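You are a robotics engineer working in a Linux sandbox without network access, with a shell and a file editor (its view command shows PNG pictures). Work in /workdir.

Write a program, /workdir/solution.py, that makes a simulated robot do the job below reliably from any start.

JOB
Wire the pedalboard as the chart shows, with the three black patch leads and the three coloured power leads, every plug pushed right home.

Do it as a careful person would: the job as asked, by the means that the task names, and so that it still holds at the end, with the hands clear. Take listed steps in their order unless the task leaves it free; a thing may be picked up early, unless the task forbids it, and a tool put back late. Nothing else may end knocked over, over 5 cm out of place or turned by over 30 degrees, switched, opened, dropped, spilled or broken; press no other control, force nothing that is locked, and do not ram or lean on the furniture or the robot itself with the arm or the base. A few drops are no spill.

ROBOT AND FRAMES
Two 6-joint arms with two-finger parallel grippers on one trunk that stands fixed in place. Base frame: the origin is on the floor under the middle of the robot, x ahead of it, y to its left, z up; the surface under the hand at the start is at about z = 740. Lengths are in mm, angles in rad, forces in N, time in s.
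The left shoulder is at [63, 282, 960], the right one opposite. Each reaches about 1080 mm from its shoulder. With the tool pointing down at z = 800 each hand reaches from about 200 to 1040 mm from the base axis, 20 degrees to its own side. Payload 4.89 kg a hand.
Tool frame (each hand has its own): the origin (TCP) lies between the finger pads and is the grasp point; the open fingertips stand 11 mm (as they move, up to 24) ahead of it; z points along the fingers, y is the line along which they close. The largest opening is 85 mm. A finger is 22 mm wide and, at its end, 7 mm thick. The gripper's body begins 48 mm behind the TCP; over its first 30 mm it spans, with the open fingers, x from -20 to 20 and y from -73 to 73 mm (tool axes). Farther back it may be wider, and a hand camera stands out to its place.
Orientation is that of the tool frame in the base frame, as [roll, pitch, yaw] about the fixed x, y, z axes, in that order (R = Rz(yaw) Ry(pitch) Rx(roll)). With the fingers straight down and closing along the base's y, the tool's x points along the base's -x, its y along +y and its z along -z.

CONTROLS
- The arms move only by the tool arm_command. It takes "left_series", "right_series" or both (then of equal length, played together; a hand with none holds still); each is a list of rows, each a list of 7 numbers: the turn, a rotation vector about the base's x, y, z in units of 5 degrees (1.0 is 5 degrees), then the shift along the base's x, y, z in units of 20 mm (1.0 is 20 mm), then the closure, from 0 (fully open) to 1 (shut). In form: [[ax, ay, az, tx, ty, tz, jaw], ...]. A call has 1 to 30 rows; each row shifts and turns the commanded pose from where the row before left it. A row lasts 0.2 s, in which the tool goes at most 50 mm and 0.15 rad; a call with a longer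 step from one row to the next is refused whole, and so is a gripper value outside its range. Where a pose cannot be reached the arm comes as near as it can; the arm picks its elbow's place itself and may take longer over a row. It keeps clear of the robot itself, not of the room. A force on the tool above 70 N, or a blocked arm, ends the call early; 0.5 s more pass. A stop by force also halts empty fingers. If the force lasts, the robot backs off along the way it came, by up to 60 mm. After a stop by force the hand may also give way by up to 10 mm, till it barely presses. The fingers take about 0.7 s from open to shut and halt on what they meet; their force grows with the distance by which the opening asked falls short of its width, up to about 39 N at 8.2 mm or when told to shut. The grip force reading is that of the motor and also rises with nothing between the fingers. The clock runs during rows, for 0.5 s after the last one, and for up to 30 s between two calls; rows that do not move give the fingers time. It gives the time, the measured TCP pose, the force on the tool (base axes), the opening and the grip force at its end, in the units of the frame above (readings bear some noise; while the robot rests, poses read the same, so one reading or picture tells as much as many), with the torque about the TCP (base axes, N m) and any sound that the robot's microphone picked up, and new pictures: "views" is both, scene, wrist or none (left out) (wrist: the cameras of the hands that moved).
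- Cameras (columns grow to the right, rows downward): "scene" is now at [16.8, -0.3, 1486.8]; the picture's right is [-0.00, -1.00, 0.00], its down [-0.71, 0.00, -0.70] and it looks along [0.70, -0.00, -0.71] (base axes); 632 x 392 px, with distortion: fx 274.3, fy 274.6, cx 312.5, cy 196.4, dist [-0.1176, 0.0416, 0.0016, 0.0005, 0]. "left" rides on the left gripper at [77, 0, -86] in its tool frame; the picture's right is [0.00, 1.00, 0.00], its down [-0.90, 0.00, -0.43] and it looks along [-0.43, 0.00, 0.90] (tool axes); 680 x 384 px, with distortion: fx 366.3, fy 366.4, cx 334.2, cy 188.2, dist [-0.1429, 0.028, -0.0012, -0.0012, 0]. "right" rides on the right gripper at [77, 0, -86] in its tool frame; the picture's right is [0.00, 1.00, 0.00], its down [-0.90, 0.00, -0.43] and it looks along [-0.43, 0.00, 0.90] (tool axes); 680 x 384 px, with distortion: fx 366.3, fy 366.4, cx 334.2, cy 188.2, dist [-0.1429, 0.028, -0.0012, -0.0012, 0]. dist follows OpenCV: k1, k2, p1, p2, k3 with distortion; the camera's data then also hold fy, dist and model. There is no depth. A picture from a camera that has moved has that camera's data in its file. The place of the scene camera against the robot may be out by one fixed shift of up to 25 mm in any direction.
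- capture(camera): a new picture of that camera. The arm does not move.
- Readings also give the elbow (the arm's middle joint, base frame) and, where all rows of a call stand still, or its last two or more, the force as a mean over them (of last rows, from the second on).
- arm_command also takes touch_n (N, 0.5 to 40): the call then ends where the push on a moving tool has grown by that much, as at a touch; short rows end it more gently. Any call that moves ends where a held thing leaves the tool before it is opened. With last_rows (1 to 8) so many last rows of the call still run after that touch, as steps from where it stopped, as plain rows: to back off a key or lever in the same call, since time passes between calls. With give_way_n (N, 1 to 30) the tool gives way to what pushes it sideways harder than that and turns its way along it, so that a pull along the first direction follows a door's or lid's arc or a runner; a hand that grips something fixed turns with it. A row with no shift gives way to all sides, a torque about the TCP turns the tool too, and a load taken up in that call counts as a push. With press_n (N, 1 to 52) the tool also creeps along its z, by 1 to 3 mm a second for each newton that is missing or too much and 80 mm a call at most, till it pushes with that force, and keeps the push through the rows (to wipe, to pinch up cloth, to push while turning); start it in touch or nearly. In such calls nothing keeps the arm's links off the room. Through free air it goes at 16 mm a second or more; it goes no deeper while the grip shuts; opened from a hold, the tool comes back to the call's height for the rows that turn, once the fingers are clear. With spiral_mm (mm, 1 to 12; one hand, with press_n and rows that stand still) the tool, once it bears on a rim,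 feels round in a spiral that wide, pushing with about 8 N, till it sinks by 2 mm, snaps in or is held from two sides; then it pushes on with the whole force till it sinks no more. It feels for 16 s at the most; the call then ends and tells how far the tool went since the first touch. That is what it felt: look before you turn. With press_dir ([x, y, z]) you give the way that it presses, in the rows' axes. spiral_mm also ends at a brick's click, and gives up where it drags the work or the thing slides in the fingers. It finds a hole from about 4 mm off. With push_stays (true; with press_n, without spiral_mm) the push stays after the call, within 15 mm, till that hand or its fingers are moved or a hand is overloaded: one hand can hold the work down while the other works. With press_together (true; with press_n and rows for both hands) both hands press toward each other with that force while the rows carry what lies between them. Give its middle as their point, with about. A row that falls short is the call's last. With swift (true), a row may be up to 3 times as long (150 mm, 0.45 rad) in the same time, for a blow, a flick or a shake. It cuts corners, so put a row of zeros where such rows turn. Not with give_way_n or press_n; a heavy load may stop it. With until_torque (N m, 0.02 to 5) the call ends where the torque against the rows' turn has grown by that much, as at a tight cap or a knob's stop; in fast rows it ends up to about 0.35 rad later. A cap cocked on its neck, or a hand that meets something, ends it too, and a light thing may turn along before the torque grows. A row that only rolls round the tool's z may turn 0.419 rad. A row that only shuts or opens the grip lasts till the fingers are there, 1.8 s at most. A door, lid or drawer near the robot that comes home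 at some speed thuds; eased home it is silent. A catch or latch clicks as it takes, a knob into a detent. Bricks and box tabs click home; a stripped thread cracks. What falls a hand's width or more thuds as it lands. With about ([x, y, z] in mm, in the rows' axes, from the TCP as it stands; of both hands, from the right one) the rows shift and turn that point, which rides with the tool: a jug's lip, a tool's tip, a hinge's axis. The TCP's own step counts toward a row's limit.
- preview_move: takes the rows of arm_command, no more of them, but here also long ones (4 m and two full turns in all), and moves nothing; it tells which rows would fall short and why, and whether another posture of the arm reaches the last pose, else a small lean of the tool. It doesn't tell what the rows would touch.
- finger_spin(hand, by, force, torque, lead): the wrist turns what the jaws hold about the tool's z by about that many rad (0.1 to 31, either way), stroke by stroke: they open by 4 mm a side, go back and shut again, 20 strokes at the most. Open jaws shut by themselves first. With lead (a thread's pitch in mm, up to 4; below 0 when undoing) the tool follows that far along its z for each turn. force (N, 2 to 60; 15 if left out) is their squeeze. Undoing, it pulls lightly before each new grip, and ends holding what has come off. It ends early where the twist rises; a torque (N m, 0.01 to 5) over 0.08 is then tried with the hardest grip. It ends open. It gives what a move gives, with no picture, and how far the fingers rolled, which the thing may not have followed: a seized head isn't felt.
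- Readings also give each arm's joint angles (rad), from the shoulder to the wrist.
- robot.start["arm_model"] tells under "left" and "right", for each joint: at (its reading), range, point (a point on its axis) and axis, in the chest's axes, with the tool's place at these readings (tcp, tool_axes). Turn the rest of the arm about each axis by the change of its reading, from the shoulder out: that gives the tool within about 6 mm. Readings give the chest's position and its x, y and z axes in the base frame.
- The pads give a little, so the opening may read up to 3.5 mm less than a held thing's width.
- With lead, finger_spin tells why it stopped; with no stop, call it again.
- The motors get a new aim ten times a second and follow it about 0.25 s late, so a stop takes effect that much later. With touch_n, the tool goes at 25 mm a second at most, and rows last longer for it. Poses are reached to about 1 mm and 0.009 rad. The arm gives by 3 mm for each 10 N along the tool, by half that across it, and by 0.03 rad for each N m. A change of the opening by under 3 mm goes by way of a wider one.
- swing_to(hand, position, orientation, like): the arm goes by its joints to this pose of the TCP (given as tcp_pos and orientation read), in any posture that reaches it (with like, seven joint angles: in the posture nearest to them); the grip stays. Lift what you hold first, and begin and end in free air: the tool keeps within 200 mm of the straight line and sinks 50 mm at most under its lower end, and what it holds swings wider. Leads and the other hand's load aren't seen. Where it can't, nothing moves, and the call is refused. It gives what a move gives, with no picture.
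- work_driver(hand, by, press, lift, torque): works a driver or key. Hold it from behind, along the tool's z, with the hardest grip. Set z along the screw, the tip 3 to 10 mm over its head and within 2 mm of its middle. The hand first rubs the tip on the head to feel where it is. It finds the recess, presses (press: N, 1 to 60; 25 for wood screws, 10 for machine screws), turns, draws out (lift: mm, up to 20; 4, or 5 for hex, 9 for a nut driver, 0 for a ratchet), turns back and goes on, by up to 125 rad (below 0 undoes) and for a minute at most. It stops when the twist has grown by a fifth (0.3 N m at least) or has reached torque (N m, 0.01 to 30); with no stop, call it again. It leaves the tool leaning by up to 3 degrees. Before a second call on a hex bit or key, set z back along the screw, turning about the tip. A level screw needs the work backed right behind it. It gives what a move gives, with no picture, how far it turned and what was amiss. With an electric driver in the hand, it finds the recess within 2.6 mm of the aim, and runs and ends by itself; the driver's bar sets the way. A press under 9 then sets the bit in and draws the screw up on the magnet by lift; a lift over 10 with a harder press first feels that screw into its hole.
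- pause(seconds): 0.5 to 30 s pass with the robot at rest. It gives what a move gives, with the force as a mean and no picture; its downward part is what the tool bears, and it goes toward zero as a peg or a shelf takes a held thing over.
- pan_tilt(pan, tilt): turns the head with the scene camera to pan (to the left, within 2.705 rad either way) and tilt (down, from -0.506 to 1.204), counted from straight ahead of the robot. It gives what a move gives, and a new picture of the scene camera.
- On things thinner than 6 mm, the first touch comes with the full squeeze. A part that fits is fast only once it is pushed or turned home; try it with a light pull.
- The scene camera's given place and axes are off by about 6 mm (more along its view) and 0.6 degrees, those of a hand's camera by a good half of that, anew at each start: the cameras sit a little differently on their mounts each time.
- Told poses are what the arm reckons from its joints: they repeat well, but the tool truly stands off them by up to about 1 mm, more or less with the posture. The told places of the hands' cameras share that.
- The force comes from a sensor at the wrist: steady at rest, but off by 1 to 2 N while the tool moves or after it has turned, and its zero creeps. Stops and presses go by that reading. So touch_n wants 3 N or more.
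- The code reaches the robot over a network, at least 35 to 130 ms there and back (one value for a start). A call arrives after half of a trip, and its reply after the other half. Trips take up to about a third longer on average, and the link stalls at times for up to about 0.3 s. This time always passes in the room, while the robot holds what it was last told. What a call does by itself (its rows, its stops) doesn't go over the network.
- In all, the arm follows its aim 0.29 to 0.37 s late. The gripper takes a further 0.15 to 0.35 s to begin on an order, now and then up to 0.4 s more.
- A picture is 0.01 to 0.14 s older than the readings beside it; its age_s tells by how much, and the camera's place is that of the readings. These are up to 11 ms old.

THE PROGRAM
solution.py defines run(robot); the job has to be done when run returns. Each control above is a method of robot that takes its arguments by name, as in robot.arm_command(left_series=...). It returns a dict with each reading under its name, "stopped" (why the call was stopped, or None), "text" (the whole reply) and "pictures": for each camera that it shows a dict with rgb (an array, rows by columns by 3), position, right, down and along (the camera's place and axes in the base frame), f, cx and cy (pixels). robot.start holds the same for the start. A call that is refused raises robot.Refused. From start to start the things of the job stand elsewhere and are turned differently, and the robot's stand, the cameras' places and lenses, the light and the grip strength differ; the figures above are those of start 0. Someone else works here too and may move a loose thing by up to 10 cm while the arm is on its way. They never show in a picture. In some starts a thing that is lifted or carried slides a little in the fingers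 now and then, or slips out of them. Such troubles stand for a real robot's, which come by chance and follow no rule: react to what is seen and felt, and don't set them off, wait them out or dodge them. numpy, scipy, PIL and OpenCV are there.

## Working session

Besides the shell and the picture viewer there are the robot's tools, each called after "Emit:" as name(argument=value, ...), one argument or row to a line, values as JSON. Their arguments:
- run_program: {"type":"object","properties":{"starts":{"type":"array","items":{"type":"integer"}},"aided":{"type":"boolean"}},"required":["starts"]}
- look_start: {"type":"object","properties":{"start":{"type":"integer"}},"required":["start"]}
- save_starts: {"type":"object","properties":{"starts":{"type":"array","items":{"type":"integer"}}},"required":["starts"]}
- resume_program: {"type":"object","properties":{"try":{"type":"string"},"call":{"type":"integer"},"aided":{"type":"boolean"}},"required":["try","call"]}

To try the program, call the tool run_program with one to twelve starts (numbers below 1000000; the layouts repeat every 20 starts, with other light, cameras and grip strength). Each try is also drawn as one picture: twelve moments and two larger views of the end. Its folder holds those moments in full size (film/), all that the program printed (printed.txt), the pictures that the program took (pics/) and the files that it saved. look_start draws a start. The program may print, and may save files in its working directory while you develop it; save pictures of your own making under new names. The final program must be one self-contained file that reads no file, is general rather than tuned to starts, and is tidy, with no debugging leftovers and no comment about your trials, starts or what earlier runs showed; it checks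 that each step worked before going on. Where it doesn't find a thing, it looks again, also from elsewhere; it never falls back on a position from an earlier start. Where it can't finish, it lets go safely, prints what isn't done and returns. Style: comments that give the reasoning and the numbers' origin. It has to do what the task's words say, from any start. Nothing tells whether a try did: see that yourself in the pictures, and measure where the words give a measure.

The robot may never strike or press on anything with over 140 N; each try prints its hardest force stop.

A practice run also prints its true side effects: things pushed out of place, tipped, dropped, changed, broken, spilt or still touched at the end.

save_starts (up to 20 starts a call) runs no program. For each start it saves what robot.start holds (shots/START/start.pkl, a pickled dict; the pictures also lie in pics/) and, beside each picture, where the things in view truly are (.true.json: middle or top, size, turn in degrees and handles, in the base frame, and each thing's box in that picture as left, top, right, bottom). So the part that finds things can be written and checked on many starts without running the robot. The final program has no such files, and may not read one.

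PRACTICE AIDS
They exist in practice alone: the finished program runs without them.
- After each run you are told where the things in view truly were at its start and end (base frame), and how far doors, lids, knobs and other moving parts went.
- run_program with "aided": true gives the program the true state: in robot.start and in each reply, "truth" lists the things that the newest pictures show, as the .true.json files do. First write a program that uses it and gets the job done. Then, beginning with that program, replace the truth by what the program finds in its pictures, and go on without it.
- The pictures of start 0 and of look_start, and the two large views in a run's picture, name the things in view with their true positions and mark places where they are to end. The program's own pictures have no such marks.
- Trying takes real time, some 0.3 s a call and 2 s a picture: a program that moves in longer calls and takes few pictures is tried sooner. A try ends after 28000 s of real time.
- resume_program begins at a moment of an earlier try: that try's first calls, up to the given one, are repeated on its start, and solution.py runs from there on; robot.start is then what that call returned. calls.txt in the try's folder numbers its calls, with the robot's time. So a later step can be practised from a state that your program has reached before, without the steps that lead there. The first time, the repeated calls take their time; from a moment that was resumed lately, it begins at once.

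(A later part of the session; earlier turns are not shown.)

```bash
cd /workdir && cat runs/035_start409/pics/087_left.json | tr -d ' \n' | cut -c1-400; echo; sed -n '56,75p' runs/035_start409/calls.txt | cut -d' ' -f1,2 | tr '\n' ';'; echo; grep -n pan_tilt runs/035_start409/calls.txt; grep -A26 '===== ECHO IN' runs/024_start109/log.txt | grep -E '^>|option' | cut -c1-130
```

```text
{"position":[743.1,204.3,850.6],"right":[-0.5589,0.8293,-0.0003],"down":[0.7484,0.5046,0.4304],"along":[0.3572,0.2403,-0.9027],"f":366.3,"cx":334.2,"cy":188.2,"fy":366.4,"dist":[-0.1429,0.028,-0.0012,-0.0012,0],"model":"radial","age_s":0.029}

56 151.1;57 152.3;58 153.8;59 156.9;60 159.0;61 161.1;62 167.2;63 169.1;64 173.1;65 174.5;66 181.3;67 183.1;68 189.8;69 196.4;70 198.2;71 199.5;72 200.8;73 202.0;74 202.9;75 206.8;
3:3 5.8 s pan_tilt
80:80 217.2 s pan_tilt
178:178 453.9 s pan_tilt
> 61 t=163.5 r=264 arm l n=12  p=[436.4, 256.8, 999.8] F=[-0.6, -0.6, -0.4] w=85.2 g=0.0  
> 62 t=165.6 r=266 arm l n=7  p=[634.1, 283.8, 999.4] F=[-0.2, -0.7, -1.9] w=85.2 g=0.1  
> 63 t=167.7 r=270 arm l n=7  p=[832.6, 311.2, 999.7] F=[-1.3, -0.7, -0.7] w=85.2 g=0.0  
   # option [213.7 466.9] 23 1.13 6 None wind 284
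   # option [227.3 435.6] 23 1.13 1 3 wind 66
   # option [232.4 269.6] 27 1.11 34 0 wind 97
   # option [217.1 300.2] 26 1.1 2 3 wind 95
> 64 t=175.7 r=282 arm l n=7  p=[794.3, 284.4, 856.1] F=[-0.1, -0.6, -0.1] w=19.2 g=0.2  
> 65 t=177.6 r=284 arm l n=4  p=[786.4, 274.7, 786.2] F=[0.4, -0.1, 0.8] w=19.2 g=0.1  
> 66 t=181.4 r=287 arm l n=15 {'touch_n': 4.0} p=[787.4, 273.9, 764.9] F=[-0.7, -0.2, -0.2] w=19.2 g=0.0 stopped in row 15 (left h
> 67 t=182.7 r=289 arm l n=1  p=[787.4, 273.8, 765.0] F=[-0.4, -0.5, -0.2] w=12.8 g=35.4  
> 68 t=189.4 r=302 arm l n=30 {'touch_n': 7.0} p=[698.1, 270.6, 824.1] F=[0.4, 0.0, 0.6] w=12.8 g=36.0  
> 69 t=196.0 r=318 arm l n=30 {'touch_n': 7.0} p=[548.8, 264.1, 824.2] F=[-0.2, 1.0, -0.8] w=12.8 g=35.8  
> 70 t=202.7 r=331 arm l n=30 {'touch_n': 7.0} p=[399.6, 257.7, 824.0] F=[1.1, 0.2, -1.0] w=12.8 g=35.3  
> 71 t=209.4 r=344 arm l n=30 {'touch_n': 7.0} p=[414.4, 113.9, 824.0] F=[-0.5, -0.3, 0.8] w=12.8 g=35.6  
> 72 t=216.1 r=357 arm l n=30 {'touch_n': 7.0} p=[435.0, -35.3, 823.6] F=[-0.1, 0.6, -1.7] w=12.8 g=36.0  
```

```bash
cd /workdir && cmp solution.py final_v9.py && wc -l solution.py && ls && ls src && ls -d */ | head -50
```

```text
1528 solution.py
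__pycache__
dev
final_v9.py
pics
runs
shots
solution.py
src
src_v1
src_v2
src_v3
src_v4
src_v5
src_v6
src_v7
src_v8
src_v9
start0
v
a_head.py
b_geom.py
c_board.py
d_table.py
e_hand.py
f_plug.py
g_job.py
z_run.py
__pycache__/
dev/
pics/
runs/
shots/
src/
src_v1/
src_v2/
src_v3/
src_v4/
src_v5/
src_v6/
src_v7/
src_v8/
src_v9/
start0/
v/
```

```bash
cd /workdir && sed -n 1,420p solution.py
```

```text
"""Wire the pedalboard: three black patch leads and three coloured power leads.

The board is found with the head camera. Each hand camera is then calibrated on the row of
sockets. Plug after plug is found on the table, gripped from above, led low over the table to
its socket and pushed in level till it snaps and stands still. A plug that the fingers can't get
round is first drawn onto bare table. At the end the row of plugs is looked over, and what is
amiss is done again. Lengths are in mm, angles in rad, forces in N.
"""
from contextlib import suppress
from dataclasses import dataclass

import cv2
import numpy as np
from scipy import ndimage
from scipy.optimize import least_squares, minimize
from scipy.spatial.transform import Rotation

DEG = np.pi / 180
UP = np.array([0.0, 0.0, 1.0])
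TABLE_Z = 740.0                 # from the brief; the fingertips feel for the exact height

# The board's frame: origin on the table under the middle of the socket faces, x into the
# board, y to the left. Its measures were taken from hand-camera pictures, to about 0.2 mm.
SOCKET_HEIGHT = 43.0
SOCKET_Y = {
    "FUZZ IN": 205, "FUZZ 9V": 175, "FUZZ OUT": 145,
    "CHORUS IN": 100, "CHORUS 9V": 70, "CHORUS OUT": 40,
    "ECHO IN": -5, "ECHO 9V": -35, "ECHO OUT": -65,
    "RETURN": -112, "POWER ECHO": -144, "POWER CHORUS": -174, "POWER FUZZ": -204,
}
PEDAL_Y = {"orange": 175, "blue": 70, "green": -35}
PEDAL_HALF_WIDTH, PEDAL_DEPTH, PEDAL_FOOT, PEDAL_TOP, KNOB_TOP = 45, 112, 23, 65, 85
BOARD_FRONT, BOARD_BACK, BOARD_HALF_WIDTH = -4, 124, 235

# OpenCV hue (0 to 180) of each colour's paint and plastic, and how far a colour cast moves it.
HUES = {"orange": (10, 10), "green": (60, 24), "blue": (105, 14)}


@dataclass(frozen=True)
class Kind:
    """A kind of lead. Its plugs are a metal pin, a body and a black sleeve, in that order."""
    colour: str
    cable: float                # length from sleeve to sleeve
    pin: float = 10.0
    body: float = 24.0
    radius: float = 5.0
    grip: float = 15.5          # behind the body's front: keeps the 22 mm fingers off the pedal
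    drag: float = 5.5           # the force at which it slides in, as read at the wrist
    side: int = -1              # the side of the board (1: left) on which it is looked for first


SLEEVE = 10.0
PATCH = Kind("black", 230, pin=30.0, body=34.0, radius=6.5, grip=17.5, drag=10.5, side=1)
GREEN, BLUE, ORANGE = Kind("green", 274), Kind("blue", 394), Kind("orange", 514)

# The chart: "Black patch leads: OUT to the next IN, the last to RETURN. Power leads go by
# colour." The short loops are laid before the long ones that pass over them.
WIRING = [
    (PATCH, "RETURN", "ECHO OUT"), (PATCH, "ECHO IN", "CHORUS OUT"),
    (PATCH, "CHORUS IN", "FUZZ OUT"), (GREEN, "POWER ECHO", "ECHO 9V"),
    (BLUE, "POWER CHORUS", "CHORUS 9V"), (ORANGE, "POWER FUZZ", "FUZZ 9V"),
]


class Setback(Exception):
    """A step didn't work; it is tried again after a fresh look."""


# ---------------------------------------------------------------- geometry

def turn(vector):
    return Rotation.from_rotvec(vector).as_matrix()


def heading(yaw):
    return np.array([np.cos(yaw), np.sin(yaw), 0.0])


def wrapped(angle):
    return (angle + np.pi) % (2 * np.pi) - np.pi


def pose_of(position, yaw, lean=0.0, toward=None):
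    """A tool pose as [x, y, z, yaw, tilt about x, tilt about y].

    The fingers point down and close across the heading yaw, with the camera behind them; lean
    then swings their tips to the heading toward (else yaw). yaw isn't wrapped, so that a move
    between two poses turns the wrist the way that is meant.
    """
    tilt = lean * np.cross(heading(yaw if toward is None else toward), UP)
    return np.array([*position, yaw, *tilt[:2]])


def axes_of(pose):
    return turn([*pose[4:], 0.0]) @ turn(pose[3] * UP) @ np.diag([-1.0, 1.0, -1.0])


def tilt_of(pose):
    """How far the fingers are from pointing straight down, in degrees."""
    return np.linalg.norm(pose[4:]) / DEG


def shifted(pose, shift):
    return pose + np.r_[shift, 0.0, 0.0, 0.0]


def grid(*axes):
    return np.stack(np.meshgrid(*axes, indexing="ij"), -1)


def box(xs, ys, zs):
    return grid(xs, ys, zs).reshape(-1, 3).astype(float)


@dataclass
class Frame:
    """A level frame: an origin and the heading of its x axis."""
    origin: np.ndarray
    yaw: float

    def world(self, points):
        return np.asarray(points, float) @ turn(self.yaw * UP).T + self.origin

    def local(self, points):
        return (np.asarray(points, float) - self.origin) @ turn(self.yaw * UP)

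    def moved(self, ahead, left, yaw=0.0):
        return Frame(self.world([ahead, left, 0.0]), self.yaw + yaw)


def socket_at(board, name):
    return board.world([0.0, SOCKET_Y[name], SOCKET_HEIGHT])


# ---------------------------------------------------------------- pictures

class View:
    """A picture with its camera.

    mount corrects the told camera by a shift and a turn in its own axes; fingers lists the
    corners of boxes round the hand's parts that are in the picture.
    """

    def __init__(self, picture, mount=np.zeros(6), fingers=()):
        self.picture, self.fingers = picture, list(fingers)
        self.rgb = np.asarray(picture["rgb"])
        told = np.array([picture["right"], picture["down"], picture["along"]])
        self.position = picture["position"] + mount[:3] @ told
        self.axes = turn(mount[3:]) @ told

    def project(self, points):
        lens = self.picture
        k1, k2, p1, p2, k3 = lens["dist"]
        seen = (points - self.position) @ self.axes.T
        depth = np.maximum(seen[..., 2], 1.0)
        x, y = np.clip(seen[..., 0] / depth, -3, 3), np.clip(seen[..., 1] / depth, -3, 3)
        r2 = x * x + y * y
        radial = np.maximum(1 + r2 * (k1 + r2 * (k2 + r2 * k3)), 0.7)   # never folds back
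        u = x * radial + 2 * p1 * x * y + p2 * (r2 + 2 * x * x)
        v = y * radial + p1 * (r2 + 2 * y * y) + 2 * p2 * x * y
        return np.stack([u * lens["f"] + lens["cx"], v * lens["fy"] + lens["cy"]], -1)

    def cast(self, pixels, point, normal):
        """Where the rays of these pixels meet the plane through point."""
        lens = self.picture
        matrix = np.array([[lens["f"], 0, lens["cx"]], [0, lens["fy"], lens["cy"]], [0, 0, 1]])
        flat = cv2.undistortPoints(np.array(pixels, float).reshape(-1, 1, 2), matrix,
                                   np.array(lens["dist"], float)).reshape(-1, 2)
        rays = np.column_stack([flat, np.ones(len(flat))]) @ self.axes
        return self.position + rays * ((point - self.position) @ normal / (rays @ normal))[:, None]

    def sample(self, image, points):
        """image, laid out like the picture, read at a 2-D array of points; 0 outside it."""
        pixels = self.project(points).astype(np.float32)
        return cv2.remap(image.astype(np.float32), pixels, None, cv2.INTER_LINEAR)

    def unhidden(self, boxes):
        """1 in the pixels that show neither the fingers nor any of these boxes, else 0."""
        mask = np.ones(self.rgb.shape[:2], np.uint8)
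        for corners in self.fingers + boxes:
            cv2.fillConvexPoly(mask, cv2.convexHull(self.project(corners).astype(np.int32)), 0)
        return mask


def ramp(value, zero, one):
    return np.clip((value - zero) / (one - zero), 0.0, 1.0)


def blurred(image, sigma):
    return cv2.GaussianBlur(np.asarray(image, np.float32), (0, 0), sigma)


def depth_in(mask):
    """How far each cell is from the nearest one outside the mask."""
    return cv2.distanceTransform(mask.astype(np.uint8), cv2.DIST_L2, 5)


def colour_maps(rgb, faintest=0.2):
    """How surely each pixel has each colour, from 0 to 1; faintest is a saturation."""
    hue, saturation, _ = cv2.split(cv2.cvtColor(rgb.astype(np.float32), cv2.COLOR_RGB2HSV))
    # Dark pixels have a hue by noise alone, so the chroma must be a fair part of the mean grey.
    chroma = np.ptp(rgb, axis=2) / np.median(rgb)
    vivid = ramp(saturation / faintest, 1, 2) * ramp(chroma / faintest, 0.5, 1.25)
    return {name: vivid * ramp(abs((hue / 2 - middle + 90) % 180 - 90), spread + 4, spread)
            for name, (middle, spread) in HUES.items()}


def balanced(rgb):
    """The picture without its colour cast: most of it shows grey things."""
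    smooth = blurred(rgb, 0.7) + 1
    cast = np.median((smooth / smooth.mean(2, keepdims=True)).reshape(-1, 3), axis=0)
    return smooth / cast


def peak(scores):
    """The best inner cell of a map: its value, and its (row, column) refined by parabolas."""
    inner = scores[1:-1, 1:-1]
    row, column = np.add(np.unravel_index(np.argmax(inner), inner.shape), 1)
    best = scores[row, column]

    def vertex(before, after):
        return np.clip(0.5 * (before - after) / min(before + after - 2 * best, -1e-9), -1, 1)

    return best, np.array([row + vertex(scores[row - 1, column], scores[row + 1, column]),
                           column + vertex(scores[row, column - 1], scores[row, column + 1])])


def climb(score, steps):
    """Maximise score from zero on, with first steps of these sizes. Gives (argument, value)."""
    steps = np.asarray(steps, float)
    simplex = np.vstack([np.zeros(len(steps)), np.eye(len(steps))])
    result = minimize(lambda x: -score(x * steps), simplex[0], method="Nelder-Mead",
                      options={"initial_simplex": simplex, "xatol": 0.02, "fatol": 1e-4})
    return result.x * steps, -result.fun


# ---------------------------------------------------------------- finding the board

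def pedal_points():
    """Points on one pedal's top and face, and points just outside its outline."""
    across = np.linspace(3 - PEDAL_HALF_WIDTH, PEDAL_HALF_WIDTH - 3, 11)
    along = np.linspace(3, PEDAL_DEPTH - 3, 12)
    beside = [-PEDAL_HALF_WIDTH - 20, PEDAL_HALF_WIDTH + 20]
    on = [grid(along, across, [PEDAL_TOP]), grid([0], across, [PEDAL_FOOT + 4, PEDAL_FOOT + 10])]
    off = [grid([0], across, [PEDAL_FOOT - 6, PEDAL_FOOT - 14]), grid(along, beside, [PEDAL_TOP]),
           grid([PEDAL_DEPTH + 8], across, [PEDAL_TOP])]
    return [np.vstack([part.reshape(-1, 3) for part in parts]) for parts in (on, off)]


def find_board(view):
    """The board's frame from its three coloured pedals, as good as the camera's place, or None."""
    maps = colour_maps(balanced(view.rgb))
    blobs = {}
    for colour, sure in maps.items():
        mask = cv2.morphologyEx((sure > 0.5).astype(np.uint8), cv2.MORPH_CLOSE, np.ones((3, 3)))
        mask = cv2.morphologyEx(mask, cv2.MORPH_OPEN, np.ones((4, 4)))     # drops the leads
        _, _, stats, middles = cv2.connectedComponentsWithStats(mask)
        largest = 1 + np.argsort(-stats[1:, cv2.CC_STAT_AREA])[:5]
        if not len(largest):
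            return None
        blobs[colour] = view.cast(middles[largest], (TABLE_Z + PEDAL_TOP) * UP, UP)
    maps = {colour: blurred(sure, 1.0) for colour, sure in maps.items()}
    on, off = pedal_points()

    def fit(board):
        shares = []
        for colour, y in PEDAL_Y.items():
            seen = view.sample(maps[colour], board.moved(0, y).world(np.vstack([on, off]))[None])[0]
            shares.append(seen[:len(on)].mean() - seen[len(on):].mean())
        return np.mean(shares) + min(shares)

    found = []
    for orange in blobs["orange"]:
        for green in blobs["green"]:
            row = orange - green
            if abs(np.linalg.norm(row) - (PEDAL_Y["orange"] - PEDAL_Y["green"])) < 50:
                middle = Frame((orange + green) / 2 - PEDAL_TOP * UP, np.arctan2(-row[0], row[1]))
                guess = middle.moved(-PEDAL_DEPTH / 3, -PEDAL_Y["blue"])
                change, score = climb(lambda x: fit(guess.moved(*x)), [15, 10, 4 * DEG])
                found.append((score, guess.moved(*change)))
    # The chart shows the same three colours, but stands behind the board.
    good = [board for score, board in found if score > max(0.8, 0.85 * max(s for s, _ in found))]
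    return min(good, key=lambda board: board.origin[0], default=None)


FACE_STEP = 0.25        # mm a cell, where a socket face is looked at square on
# How far the board (x, y, yaw) may be from its first guess, and a hand camera from its told place.
BOARD_SPREAD = np.array([10, 10, 1 * DEG])
MOUNT_SPREAD = np.array([4, 4, 7, 0.4 * DEG, 0.4 * DEG, 0.4 * DEG])


def socket_pattern(name, size):
    """The brightness round a socket's hole, out to this radius, and a mask of that disc."""
    side = np.arange(-size, size + 0.01, FACE_STEP)
    radius = np.hypot(side[None], side[:, None])
    if name.endswith("9V"):
        bright = (radius > 3) & (radius < 4)        # a bright rim in a black nut
    else:
        bright = radius > (3.1 if name.startswith("POWER") else 3.5)
    return blurred(bright, 0.45 / FACE_STEP), (radius < size).astype(np.float32)


def find_socket(view, board, name, within, size=6.0, least=0.8):
    """The pixel of the middle of a socket's hole, or None.

    The nut covers a radius of 6 mm; a free socket in plain view matches at 0.85 to 0.99.
    """
    side = np.arange(-size - within, size + within + 0.01, FACE_STEP)
    points = board.world(grid([0.0], SOCKET_Y[name] + side, SOCKET_HEIGHT + side)[0])
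    pattern, mask = socket_pattern(name, size)
    face = view.sample(view.rgb.mean(2), points)
    scores = cv2.matchTemplate(face, pattern, cv2.TM_CCOEFF_NORMED, mask=mask)
    best, cell = peak(np.where(abs(scores) <= 1, scores, 0))
    dy, dz = cell * FACE_STEP - within
    pixel = view.project(board.world([0.0, SOCKET_Y[name] + dy, SOCKET_HEIGHT + dz]))
    whole = (pixel > 8).all() and (pixel < np.array(view.rgb.shape[1::-1]) - 9).all()
    return pixel if best > least and whole else None


def fit_sockets(pictures, names, board, mount, free_mount):
    """Fit the board's frame, and the camera's mount if free_mount, to these sockets in pictures.

    Gives (board, mount), or None unless each picture bears that out.
    """
    for within in (12, 3):          # under half the sockets' pitch, then only the near matches
        sightings = [(index, name, find_socket(View(picture, mount), board, name, within))
                     for index, picture in enumerate(pictures) for name in names]
        sightings = [sighting for sighting in sightings if sighting[2] is not None]

        def changed(x):
            return board.moved(*x[:3]), mount + x[3:] if free_mount else mount

        def misses(x):
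            frame, camera = changed(x)
            views = [View(picture, camera) for picture in pictures]
            doubts = np.r_[x[:3] / BOARD_SPREAD, camera / MOUNT_SPREAD]
            return np.concatenate([views[index].project(socket_at(frame, name)) - pixel
                                   for index, name, pixel in sightings] + [0.3 * doubts])

        result = least_squares(misses, np.zeros(9 if free_mount else 3), loss="soft_l1",
                               f_scale=0.5, x_scale="jac")
        board, mount = changed(result.x)
    agree = np.linalg.norm(result.fun[:2 * len(sightings)].reshape(-1, 2), axis=1) < 2.5
    votes = np.bincount([index for index, _, _ in sightings], np.where(agree, 1, -1), len(pictures))
    return (board, mount) if (votes >= (2 if free_mount else 1)).all() else None


# ---------------------------------------------------------------- finding the leads

MAP_HEIGHT = 5.0        # maps are drawn at about the height of a lying plug's axis
TRACE_STEP = 4.0
STRETCH = box(np.arange(-10, 10.1), [0], [0])       # as much of a cable as the fingers hold


@dataclass
class Site:
    """A place to grip a lead. Its frame is under the fingers' middle, with x along the lead."""
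    frame: Frame
    distances: tuple            # from the lead's axis to each open finger, the best one first
    beyond: float = 0.0         # the length of cable between it and the nearer plug


@dataclass
class Plug:
    """A plug on the table. Its frame is at the body's front end, with x along the pin."""
    kind: Kind
    frame: Frame
    score: float

    def tail(self):
        return self.frame.world([-self.kind.body - SLEEVE, 0.0, 0.0])

    def by_body(self):
        return Site(self.frame.moved(-self.kind.grip, 0), (self.kind.radius + 3.25,))

    def by_pin(self):
        return Site(self.frame.moved(14 + self.kind.pin / 10, 0), (6.0, 4.5))


def bend_of(line):
    """The angle by which a line turns from its start to its second half, loops counted."""
    steps = np.diff(line, axis=0)
    yaws = np.unwrap(np.arctan2(steps[:, 1], steps[:, 0]))
    return yaws[len(yaws) // 2:].mean() - yaws[0]


def plug_parts(kind):
    """Points on and beside a plug's parts; of the body, those that a cable wouldn't cover."""
    def area(start, end, inner, outer, sides=(1, -1)):
        return box(np.arange(start + 0.5, end), np.kron(sides, np.arange(inner + 0.5, outer)), [0])

    rear, radius = -kind.body, kind.radius
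    return {"body": area(rear, 0, 2, radius), "sleeve": area(rear - SLEEVE + 1, rear, 0, 2),
            "left": area(rear, 0, radius, radius + 3, [1]),
            "right": area(rear, 0, radius, radius + 3, [-1]),
            "ends": np.vstack([area(0, 3, 3.5, radius), area(rear - 3, rear, 0, radius)]),
            "pin": area(2, kind.pin - 1, 0, 2), "beside pin": area(2, kind.pin - 1, 4, 6)}


class TableMap:
    """What lies on the table within an area, at 1 mm a cell, from views of one hand camera.

    Each cell's colour is taken as a ratio to the bare table round it, so that neither the light
    nor the camera's colour cast matters.
    """

    def __init__(self, views, corners, table_z, hiding):
        self.origin = np.r_[np.floor(corners.min(0)[:2]), table_z + MAP_HEIGHT]
        far = corners.max(0)
        self.points = grid(np.arange(self.origin[0], far[0]), np.arange(self.origin[1], far[1]),
                           self.origin[2:])[:, :, 0]
        total, weights = np.zeros(self.points.shape), np.zeros(self.points.shape[:2])
        pale, eyes = np.zeros(weights.shape, bool), np.zeros(total.shape)
        for view in views:
            shown = view.sample(view.unhidden(hiding), self.points) > 0.999
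            if shown[::4, ::4].any():
                rgb = view.sample(view.rgb, self.points) + 1
                nearness = 100 / np.linalg.norm(self.points - view.position, axis=2)
                weight = nearness ** 12 * ramp(depth_in(shown), 0, 20) ** 3
                total += weight[..., None] * rgb / self.ground(rgb, shown)
```

```bash
cd /workdir && sed -n 420,900p solution.py
```

```text
                total += weight[..., None] * rgb / self.ground(rgb, shown)
                eyes += weight[..., None] * view.position
                weights += weight
                red = blurred(rgb[..., 0], 2)       # the table's own sheen stays under 1.3
                pale |= shown & (red > 1.35 * np.median(red[shown]))
        self.seen, self.card = weights > 0, self.cards(pale)
        eyes[self.seen] /= weights[self.seen, None]
        eyes[~self.seen] = views[-1].position
        self.sight = self.points - eyes
        self.ratio = np.ones(self.points.shape, np.float32)
        self.ratio[self.seen] = total[self.seen] / weights[self.seen, None]
        self.ratio = blurred(self.ratio, 0.6)
        # Blur smears colour wide; half of the strongest chroma nearby marks the true outline.
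        chroma = np.ptp(self.ratio, axis=2) / np.sqrt(self.ratio.max(2))
        self.cables = {}
        for colour, sure in colour_maps(self.ratio, 0.13).items():
            strongest = ndimage.maximum_filter(blurred(sure * chroma, 0.8), 11)
            self.cables[colour] = ramp(sure * chroma / np.maximum(strongest, 0.2), 0.2, 0.8)
        self.brightness = self.ratio.mean(2)
        coloured = np.max(list(self.cables.values()), axis=0)
        self.cables["black"] = ramp(self.ratio.max(2), 0.72, 0.45)
        self.metal = ramp(self.ratio.min(2), 0.9, 1.25) * (1 - coloured)
        bright = ramp(self.brightness, 1.15, 1.35)
        self.taken = np.max([coloured, self.cables["black"], bright, ~self.seen], axis=0)

    @staticmethod
    def ground(rgb, shown):
        """The median colour over 76 mm, which is the table's wherever only leads lie."""
        small, known = np.minimum(rgb[::4, ::4], 255).astype(np.uint8), shown[::4, ::4]
        spread = blurred(small * known[..., None], 10) / (blurred(known, 10)[..., None] + 1e-9)
        small[~known] = spread[~known]
        return cv2.resize(blurred(cv2.medianBlur(small, 19), 1), shown.shape[::-1]) + 0.5

    @staticmethod
    def cards(pale):
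        """The cells of pale things too large to be plugs, with what is printed on them."""
        labels, _ = ndimage.label(ndimage.binary_opening(pale, iterations=2))
        large = (np.bincount(labels.ravel()) > 2000)[labels] & (labels > 0)
        return depth_in(depth_in(~large) < 50) > 38

    def at(self, layer, points):
        cells = np.moveaxis(points[..., :2] - self.origin[:2], -1, 0)
        return ndimage.map_coordinates(layer, cells, output=float, order=1)

    def slant(self, point):
        """How far the line of sight to a point runs sideways for each mm that it falls."""
        sight = np.array([self.at(self.sight[..., k], point[None])[0] for k in range(3)])
        return sight * [1, 1, 0] / -sight[2] if sight[2] < -100 else np.zeros(3)

    def shown(self, point):
        """Where the map shows a point that is above the table."""
        height = point[2] - self.origin[2]
        return point + height * (self.slant(point) - UP)

    def footing(self, site):
        """The area (mm2) of other things under the fingers, and each one's best distance there."""
        sole = box(np.arange(-12, 12.1), np.arange(-0.5, 8), [0])   # 22 by 7 mm and a margin
        soles = sole + np.outer(site.distances, [0, 1, 0])[:, None]
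        areas = np.array([ramp(self.at(self.taken, site.frame.world(soles * [1, side, 1])),
                               0.5, 0.95).sum(1) for side in (1, -1)])
        best = (areas + np.arange(len(soles))).argmin(1)
        return areas[[0, 1], best].sum(), np.take(site.distances, best)

    def wall(self, board):
        """Points along the foot of a wall to the left of the board; none where there is none.

        It shows as the one shadow line that runs straight through the whole map.
        """
        shade = blurred(self.brightness, 2)
        best, foot = 0.1, np.zeros((0, 3))
        for yaw in np.arange(-24, 24.1, 0.75) * DEG:
            lines = board.moved(0, 0, yaw).world(
                grid(np.arange(-400, 500, 10), np.arange(380, 850, 2), [0])[:, :, 0])
            inside = lines - 25 * heading(board.yaw + yaw + np.pi / 2)
            darker = np.clip(self.at(shade, inside) - self.at(shade, lines), 0, 0.3)
            darker *= self.at(self.seen.astype(float), lines) > 0.99
            strength = np.sort(darker, axis=0)[-35]     # what holds over 350 mm: no lead does
            if strength.max() > best:
                best, foot = strength.max(), lines[:, strength.argmax()]
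        return foot

    def plugs(self, kind):
        """The plugs of this kind that lie on the table, surest first."""
        body = self.metal if kind is PATCH else self.cables[kind.colour]
        parts = plug_parts(kind)

        def signs(places):
            """How plainly body, sleeve and pin show at each of these places (x, y, yaw)."""
            x, y, yaw = np.transpose(places)[..., None]

            def mean(layer, part):
                points = x + 1j * y + np.exp(1j * yaw) * (parts[part] @ [1, 1j, 0])
                return self.at(layer, np.stack([points.real, points.imag], -1)).mean(-1)

            # The barer side counts for more, since another plug may lie against this one.
            barer, other = np.sort([mean(body, "left"), mean(body, "right")], axis=0)
            around = 0.6 * barer + 0.18 * other + 0.22 * mean(body, "ends")
            pin = mean(self.brightness, "pin") - mean(self.brightness, "beside pin")
            return np.stack([mean(body, "body") - around, mean(self.cables["black"], "sleeve"),
                             np.tanh(2 * pin)], -1)

        def score(places):
            return signs(places) @ [1.0, 0.15, 0.15]

        # A cable fades in the narrow blur, and a broad patch of colour stays in the wide one.
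        thick = blurred(body, kind.radius / 2) - 0.6 * blurred(body, 3 * kind.radius)
        spots = (thick > 0.45) & (thick == ndimage.maximum_filter(thick, 9)) & ~self.card
        spots = self.points[spots][np.argsort(-thick[spots])][:40] * [1, 1, 0]
        # Two bodies that touch make one spot, so a plug is looked for to either side of it.
        ways = [box(np.arange(4, kind.body, 4), side * kind.radius * np.arange(0, 2, 0.5),
                    np.arange(-180, 180, 10) * DEG) for side in (1, -1)]
        ways = [Rotation.from_rotvec(way * UP).apply(way) for way in ways]
        found = []
        for guesses in (spot + way for spot in spots for way in ways):
            scores = score(guesses)
            if scores.max() < 0.45:
                continue
            guess = guesses[scores.argmax()]
            change, best = climb(lambda change: score(guess + change), [1.5, 1.5, 5 * DEG])
            place = guess + change
            frame = Frame(np.r_[place[:2], self.origin[2]], place[2])
            if (signs(place) > [0.33, 0.45, 0.45]).all():   # a plain plug has 0.7 to 0.9 of each
                # Seen aslant, the body's ends show where its top, not its axis, has them.
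                back = 0.8 * kind.radius * self.slant(frame.origin) @ heading(frame.yaw)
                found.append(Plug(kind, frame.moved(-back, 0), best))
        plugs = []
        for plug in sorted(found, key=lambda plug: -plug.score):
            middle = plug.frame.world([-kind.body / 2, 0, 0])
            offsets = [other.frame.local(middle) + [kind.body / 2, 0, 0] for other in plugs]
            if all(abs(x) > 0.8 * kind.body or abs(y) > 1.3 * kind.radius for x, y, _ in offsets):
                plugs.append(plug)
        return plugs

    def trace(self, start, yaw, colour, length):
        """The smooth line of that length that best follows a cable from start on (beam search).

        Bends cost, so the line goes straight through crossings and short hidden stretches.
        """
        layer = blurred(self.cables[colour], 1.2)
        bends = np.array([-0.5, -0.32, -0.18, -0.07, 0.0, 0.07, 0.18, 0.32, 0.5])
        lines, yaws, scores = start[None, None], np.array([yaw]), np.zeros(1)
        for _ in range(round(length / TRACE_STEP)):
            parent = np.repeat(np.arange(len(yaws)), len(bends))
            bend = np.tile(bends, len(yaws))
            yaws = yaws[parent] + bend
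            ends = lines[parent, -1] + TRACE_STEP * np.c_[np.cos(yaws), np.sin(yaws), 0 * yaws]
            scores = scores[parent] + self.at(layer, ends) - 3 * bend ** 2
            if lines.shape[1] > 3:          # no stretch of cable counts twice
                gaps = np.linalg.norm(lines[parent, :-3] - ends[:, None], axis=2)
                scores -= 0.7 * (gaps.min(1) < 3)
            order = np.argsort(-scores)
            states = np.c_[ends[:, :2] / 1.5, yaws / 0.15].round()[order]
            keep = order[np.sort(np.unique(states, axis=0, return_index=True)[1])[:300]]
            lines = np.concatenate([lines[parent[keep]], ends[keep, None]], axis=1)
            yaws, scores = yaws[keep], scores[keep]
        return lines[0]

    def cable_sites(self, line, colour):
        """The straight, uncrossed and plainly seen stretches in the first half of a line."""
        for index in range(3, len(line) // 2):
            frame = Frame(line[index], np.arctan2(*(line[index + 2] - line[index - 2])[1::-1]))
            if (self.at(self.cables[colour], frame.world(STRETCH)).mean() > 0.6
                    and np.linalg.norm(line[index + 10:] - line[index], axis=1).min() > 8):
                yield Site(frame, (7.0, 5.5, 4.0, 3.0), index * TRACE_STEP)

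    def cable_again(self, site, colour):
        """A site on a cable, taken from another map, as this one shows it."""
        layer, frame = blurred(self.cables[colour], 2), site.frame
        change, score = climb(lambda x: self.at(layer, frame.moved(0, *x).world(STRETCH)).mean(),
                              [2, 8 * DEG])
        if score < 0.35 or abs(change[0]) > 10:
            raise Setback("the cable isn't where it was seen")
        return Site(frame.moved(0, *change), site.distances, site.beyond)

    def plug_again(self, plug):
        """A plug from another map as this one shows it."""
        for seen in self.plugs(plug.kind):
            x, y, _ = plug.frame.local(seen.frame.origin)
            if abs(x) < 12 and abs(y) < 7 and np.cos(seen.frame.yaw - plug.frame.yaw) > 0.94:
                return seen
        raise Setback("the plug isn't where it was seen")


# ---------------------------------------------------------------- the hands

FULL_OPENING = 85.0
FINGERTIP = 24.0                # ahead of the TCP, with the fingers nearly shut
CAMERA_AT, CAMERA_ALONG = np.array([77.0, 0.0, -86.0]), np.array([-0.43, 0.0, 0.903])
ROW_TIME, MOST_ROWS, ROW_TURN, ROW_STEP = 0.2, 30, 0.13, 0.1
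JOINT_PLAY = np.repeat([0.6, 0.005], 3)         # how nearly a commanded pose is reached


class Hand:
    """One arm with its gripper and camera."""

    def __init__(self, robot, side):
        self.robot, self.side = robot, side
        self.outward = 1 if side == "left" else -1
        self.mount, self.calibrated = np.zeros(6), False
        model = robot.start["arm_model"][side]
        joints, across = np.array(model["point"]), np.array(model["axis"][1])
        self.shoulder = joints[0] + robot.start["chest position"]
        self.arm_length = sum(np.linalg.norm(np.cross(joints[k + 1] - joints[k], across))
                              for k in (2, 3))
        to_tool = model["tcp"] - joints[5]
        self.wrist_links = (np.linalg.norm(joints[5] - joints[4]),
                            np.linalg.norm(np.cross(to_tool, model["axis"][6])),
                            abs(to_tool @ model["axis"][6]))
        self.most_roll = model["range"][6][1] - 0.06
        self.read(robot.start)
        self.opening = self.width
        self.aim = self.measured_pose(0.0)

    def read(self, reply):
        def own(name):
            return np.array(reply[f"{self.side}_{name}"])

        self.position, self.force, self.width = own("tcp_pos"), own("wrist_force"), own("width")
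        self.axes = Rotation.from_euler("xyz", own("orientation")).as_matrix()
        self.heard = str(reply.get("heard", ""))
        self.picture = (reply.get("pictures") or {}).get(self.side)

    def measured_pose(self, near_yaw):
        fingers = self.axes[:, 2]
        pose = pose_of(self.position, 0.0, np.arccos(min(1.0, -fingers[2])),
                       np.arctan2(fingers[1], fingers[0]))
        level = turn([*pose[4:], 0.0]).T @ self.axes
        pose[3] = near_yaw + wrapped(np.arctan2(-level[1, 0], -level[0, 0]) - near_yaw)
        return pose

    def wrist(self, pose):
        """Where the forearm ends for this pose, and the heading of the arm's upright plane."""
        aside, ahead, down = self.wrist_links
        fingers = axes_of(pose)[:, 2]
        last = pose[:3] - down * fingers
        out = (last - self.shoulder)[:2]
        skew = np.arcsin(min(1.0, aside / np.linalg.norm(out)))
        azimuth = np.arctan2(out[1], out[0]) + self.outward * skew
        across = heading(azimuth + np.pi / 2)
        link = np.cross(fingers, across)
        return last - ahead * link / np.linalg.norm(link) + self.outward * aside * across, azimuth

    def reaches(self, pose):
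        wrist, azimuth = self.wrist(pose)
        return (np.linalg.norm(wrist - self.shoulder) < self.arm_length - 20
                and abs(pose[3] - azimuth) < self.most_roll)

    def play(self, poses, **options):
        """One call, a row for each pose. Gives the reason if it was stopped."""
        # The robot rounds each row's shift. Whole steps keep that from adding up over a long way.
        poses, rows = np.array(poses), []
        poses[:, :3] = self.aim[:3] + ROW_STEP * np.round((poses - self.aim)[:, :3] / ROW_STEP)
        for before, after in zip([self.aim, *poses], poses):
            rotation = Rotation.from_matrix(axes_of(after) @ axes_of(before).T).as_rotvec()
            closure = np.clip(1 - self.opening / FULL_OPENING, 0, 1)
            row = np.r_[rotation / (5 * DEG), (after - before)[:3] / 20, closure]
            rows.append(row.round(6).tolist())
        reply = self.robot.arm_command(**{f"{self.side}_series": rows}, **options)
        self.read(reply)
        # Rows count from the commanded pose. A stop or a row that falls short leaves that where
        # the tool is.
        short = np.linalg.norm(self.position - poses[-1][:3]) > 15
        if reply["stopped"] or short or "out of reach" in reply["text"]:
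            nearest = min([self.aim, *poses], key=lambda pose: np.linalg.norm(
                np.r_[pose[:3] - self.position, 100 * (axes_of(pose) - self.axes).ravel()]))
            self.aim = self.measured_pose(nearest[3])
        else:
            self.aim = poses[-1]
        return reply["stopped"]

    def move(self, *targets, speed=200.0, touch=None, look=False):
        """Go through these poses in straight lines, at one speed (mm/s) or one for each line.

        With touch (N) it ends where the push has grown by that much, and tells whether it did.
        """
        poses = [self.aim]
        for target, pace in zip(targets, np.broadcast_to(speed, len(targets))):
            step = target - poses[-1]
            count = max(np.linalg.norm(step[:3]) / (pace * ROW_TIME),
                        np.linalg.norm(step[3:]) / ROW_TURN, 1)
            poses.extend(np.linspace(poses[-1], target, int(np.ceil(count)) + 1)[1:])
        poses = poses[1:] + poses[-1:] * look       # the arm lags: a still row before a picture
        options = {"touch_n": float(touch)} if touch else {}
        while poses:
            count = min(len(poses), MOST_ROWS)
            # A turn of the wrist shifts the force reading by up to 7 N a rad, like a touch.
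            while touch and count > 1 and np.linalg.norm((poses[count - 1] - self.aim)[3:]) > 0.4:
                count -= 1
            if look and count == len(poses):
                options["views"] = "wrist"
            stopped, poses = self.play(poses[:count], **options), poses[count:]
            if stopped and touch and "force" in stopped:
                return True
            if stopped:
                raise Setback(stopped)
        return False

    def look(self, *targets, speed=200.0):
        """Go through these poses in free air and give the hand camera's view from the last."""
        self.move(*targets, speed=speed, look=True)
        # What the tool lacks now, beyond the joints' play, is an error in the reckoned aim.
        lack = self.measured_pose(self.aim[3]) - self.aim
        self.aim = self.aim + lack - np.clip(lack, -JOINT_PLAY, JOINT_PLAY)
        return self.view()

    def grip(self, opening, **options):
        self.opening = opening
        self.play([self.aim], **options)

    def view(self):
        if self.picture is None:
            self.picture = self.robot.capture(camera=self.side)["pictures"][self.side]
        fingers = [part @ self.axes.T + self.position for part in finger_boxes(self.width)]
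        return View(self.picture, self.mount, fingers)


def finger_boxes(width):
    """Boxes in the tool frame round each finger and its links, with 2 mm to spare."""
    tip = FINGERTIP - 13 * (width / FULL_OPENING) ** 2       # the tips draw back as they open
    inner = width / 2 - 2
    parts = [box([-13, 13], [inner, inner + 13], [tip - 30, tip + 2]),
             box([-16, 16], [inner, inner + 30], [tip - 60, tip - 27]),
             box([-21, 21], [inner, inner + 50], [tip - 70, tip - 40])]
    return parts + [part * [1, -1, 1] for part in parts]


def viewing_pose(target, distance, yaw, lean):
    """The tool pose that has target in the middle of the hand camera's picture."""
    pose = pose_of(target, yaw, lean)
    return shifted(pose, -axes_of(pose) @ (CAMERA_AT + distance * CAMERA_ALONG))


# ---------------------------------------------------------------- a plug seen from behind

PROFILE_STEP = 0.1
SLEEVE_SHARE = 0.72     # the sleeve's radius where it meets the body, as a part of the body's


def profile(view, points, across):
    """The logarithm of the colour along a line of points, averaged over a width of 2 mm."""
    band = points[:, None] + np.linspace(-1, 1, 9)[:, None] * across
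    return np.log(view.sample(view.rgb, band).mean(1) + 10)


def rise(values):
    """How much the values grow from the 1.2 mm before each point to the 1.2 mm after it."""
    count = round(1.2 / PROFILE_STEP)
    kernel = np.r_[np.ones(count), 0, -np.ones(count)] / count
    return np.convolve(np.pad(values, count, "edge"), kernel, "valid")


def rear_edge(colours, kind):
    """How strongly the black sleeve gives way to the body at each point: 0.7 or more if so."""
    brightest, dullest = colours.max(1), colours.min(1)
    return rise(brightest if kind is PATCH else 2 * brightest - dullest)


def front_mark(colours, kind):
    """A mark near the plug's tip: its place along and over the axis, and its strength by point.

    That is the dark ring on a patch plug's pin, or the end of a power plug's coloured body.
    """
    if kind is not PATCH:
        return (-0.5, kind.radius), rise(colours.min(1))
    grey = ndimage.gaussian_filter1d(colours.mean(1), 2)
    return (21.6, 3.2), ndimage.grey_closing(grey, round(3 / PROFILE_STEP)) - grey


def on_plug(hold, along, over=0.0):
    """In the tool frame, the point that lies so far along and over a held plug's axis.

    hold is [how far the body's front is ahead of the TCP, how far the axis is below the TCP, how
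    much the pin points up].
    """
    ahead, below, pitch = hold
    forward = np.array([-np.cos(pitch), 0, -np.sin(pitch)])
    upward = np.array([np.sin(pitch), 0, -np.cos(pitch)])
    return np.multiply.outer(ahead + along, forward) + over * upward + [0, 0, below]


def measure_hold(hand, view, kind, guess, on_table):
    """How the plug sits in the fingers (see on_plug), from two marks on it; None if none is there.

    One view of two marks leaves one of the three numbers open. While the plug is on the table,
    the lower end of its body settles that; later the hold that is nearest to guess is taken.
    """
    def world(points):
        return points @ hand.axes.T + hand.position

    rear = (-kind.body, SLEEVE_SHARE * kind.radius)
    along = np.arange(-kind.body - 10, kind.pin + 22, PROFILE_STEP)
    points = world(on_plug(guess, along, rear[1]))
    colours = profile(view, points, hand.axes[:, 1])
    edges = rear_edge(colours, kind) * (along < -kind.body + 10)
    if edges.max() < 0.45:
        return None
    marks = [(rear, points[edges.argmax()])]
    front, strengths = front_mark(colours, kind)
    expected = along[edges.argmax()] + front[0] - rear[0] + front[1] - rear[1]
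    # The ring is unmistakable and shows a tilt; the body's end is less so, among the sockets.
    strengths *= abs(along - expected) < (18 if kind is PATCH else 6 if on_table else 3.4)
    if strengths.max() > 0.25:
        marks.append((front, points[strengths.argmax()]))
    elif kind is PATCH:
        return None

    def misses(hold):
        rows = [view.project(world(on_plug(hold, *mark)))[1] - view.project(seen)[1]
                for mark, seen in marks]
        if not on_table:
            return np.r_[rows, 0.3 * (hold - guess) / [1, 1, 3 * DEG]]
        lowest = on_plug(hold, np.array([-kind.body, 0]))[:, 2].max()
        return np.r_[rows, lowest - guess[1], hold[2] / (15 * DEG)]

    hold = least_squares(misses, guess, x_scale=[1, 1, DEG]).x
    return hold


def measure_gap(view, board, name, kind):
    """How far the body of the plug in a socket stands off the face, or None if there is none."""
    along = np.arange(-kind.body - kind.pin - 2, -kind.body + 6, PROFILE_STEP)
    height, across = SOCKET_HEIGHT + SLEEVE_SHARE * kind.radius, heading(board.yaw + np.pi / 2)
    line = board.world(box(along, [SOCKET_Y[name]], [height]))
    edges = max((rear_edge(profile(view, line + aside * across, across), kind) - 0.05 * abs(aside)
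                 for aside in (0, -2, 2, -4, 4)), key=np.max)
    return -kind.body - along[edges.argmax()] if edges.max() > 0.4 else None


# ---------------------------------------------------------------- the job

CARRY = 60.0            # fingertips over the table: clears the plugs that are in, which reach 50
CLEAR = KNOB_TOP + 7.0
LANE = -190.0           # leads are led along this x, outside the patch loops, which reach -160
NEAREST = 320.0         # in the base's x: any nearer, the arm meets the robot's body
STANDOFF = 7.0          # from pin to socket: the hole then shows just beyond the pin's tip
PIN_FIRST = 70 * DEG    # a plug is turned toward where it is going, or it runs over its cable
TUG = 7.0               # well over what dragging a lead takes, well under what moves the board
ATTEMPTS = 12           # for a first plug, its fetching and freeing included; half for a second
PATIENCE = 150          # attempts in all: ten times what the job takes where nothing is in the way
# A parked hand is above the other arm's wrist, and no nearer to the room than it starts.
PARKED = {"left": pose_of([450, 330, 1200], 0.0), "right": pose_of([450, -400, 1200], 0.0)}
HIGH_Y = {"left": (-200, 320), "right": (-400, 130)}    # a raised hand keeps off the parked one


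class Wiring:
    def __init__(self, robot):
        self.robot = robot
        self.left, self.right = Hand(robot, "left"), Hand(robot, "right")
        self.hand = self.right
        self.board, self.located = None, False
        self.table_z = TABLE_Z
        self.table = None                                       # the latest TableMap
        self.tried = []                                         # where this lead was reached for
        self.waiting = None                                     # where its second plug was laid
        self.plugged = {}                                       # socket: kind of its lead
        self.patience = PATIENCE
        self.tall = {side: np.zeros((0, 3)) for side in PARKED}     # points under tall things

    def above(self, x, y, height=CARRY, yaw=None):
        """The upright pose with the fingertips at this place in the board's frame."""
        x, y, z = self.board.world([x, y, height + FINGERTIP])
        return pose_of([max(x, NEAREST), y, z], self.board.yaw if yaw is None else yaw)

    def raised(self, height=CARRY):
        """The present pose, with the fingertips at least that high."""
        pose = self.hand.aim.copy()
        pose[2] = max(pose[2], self.table_z + height + FINGERTIP)
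        return pose

    def idle(self):
        return self.left if self.hand is self.right else self.right

    def park(self):
        self.hand.move(self.raised(CLEAR), PARKED[self.hand.side])

    def use(self, hand):
        """Work with this hand from now on, the other one being out of its way."""
        if hand is not self.hand:
            self.park()
            self.hand = hand
        if not (hand.calibrated and self.located):
```

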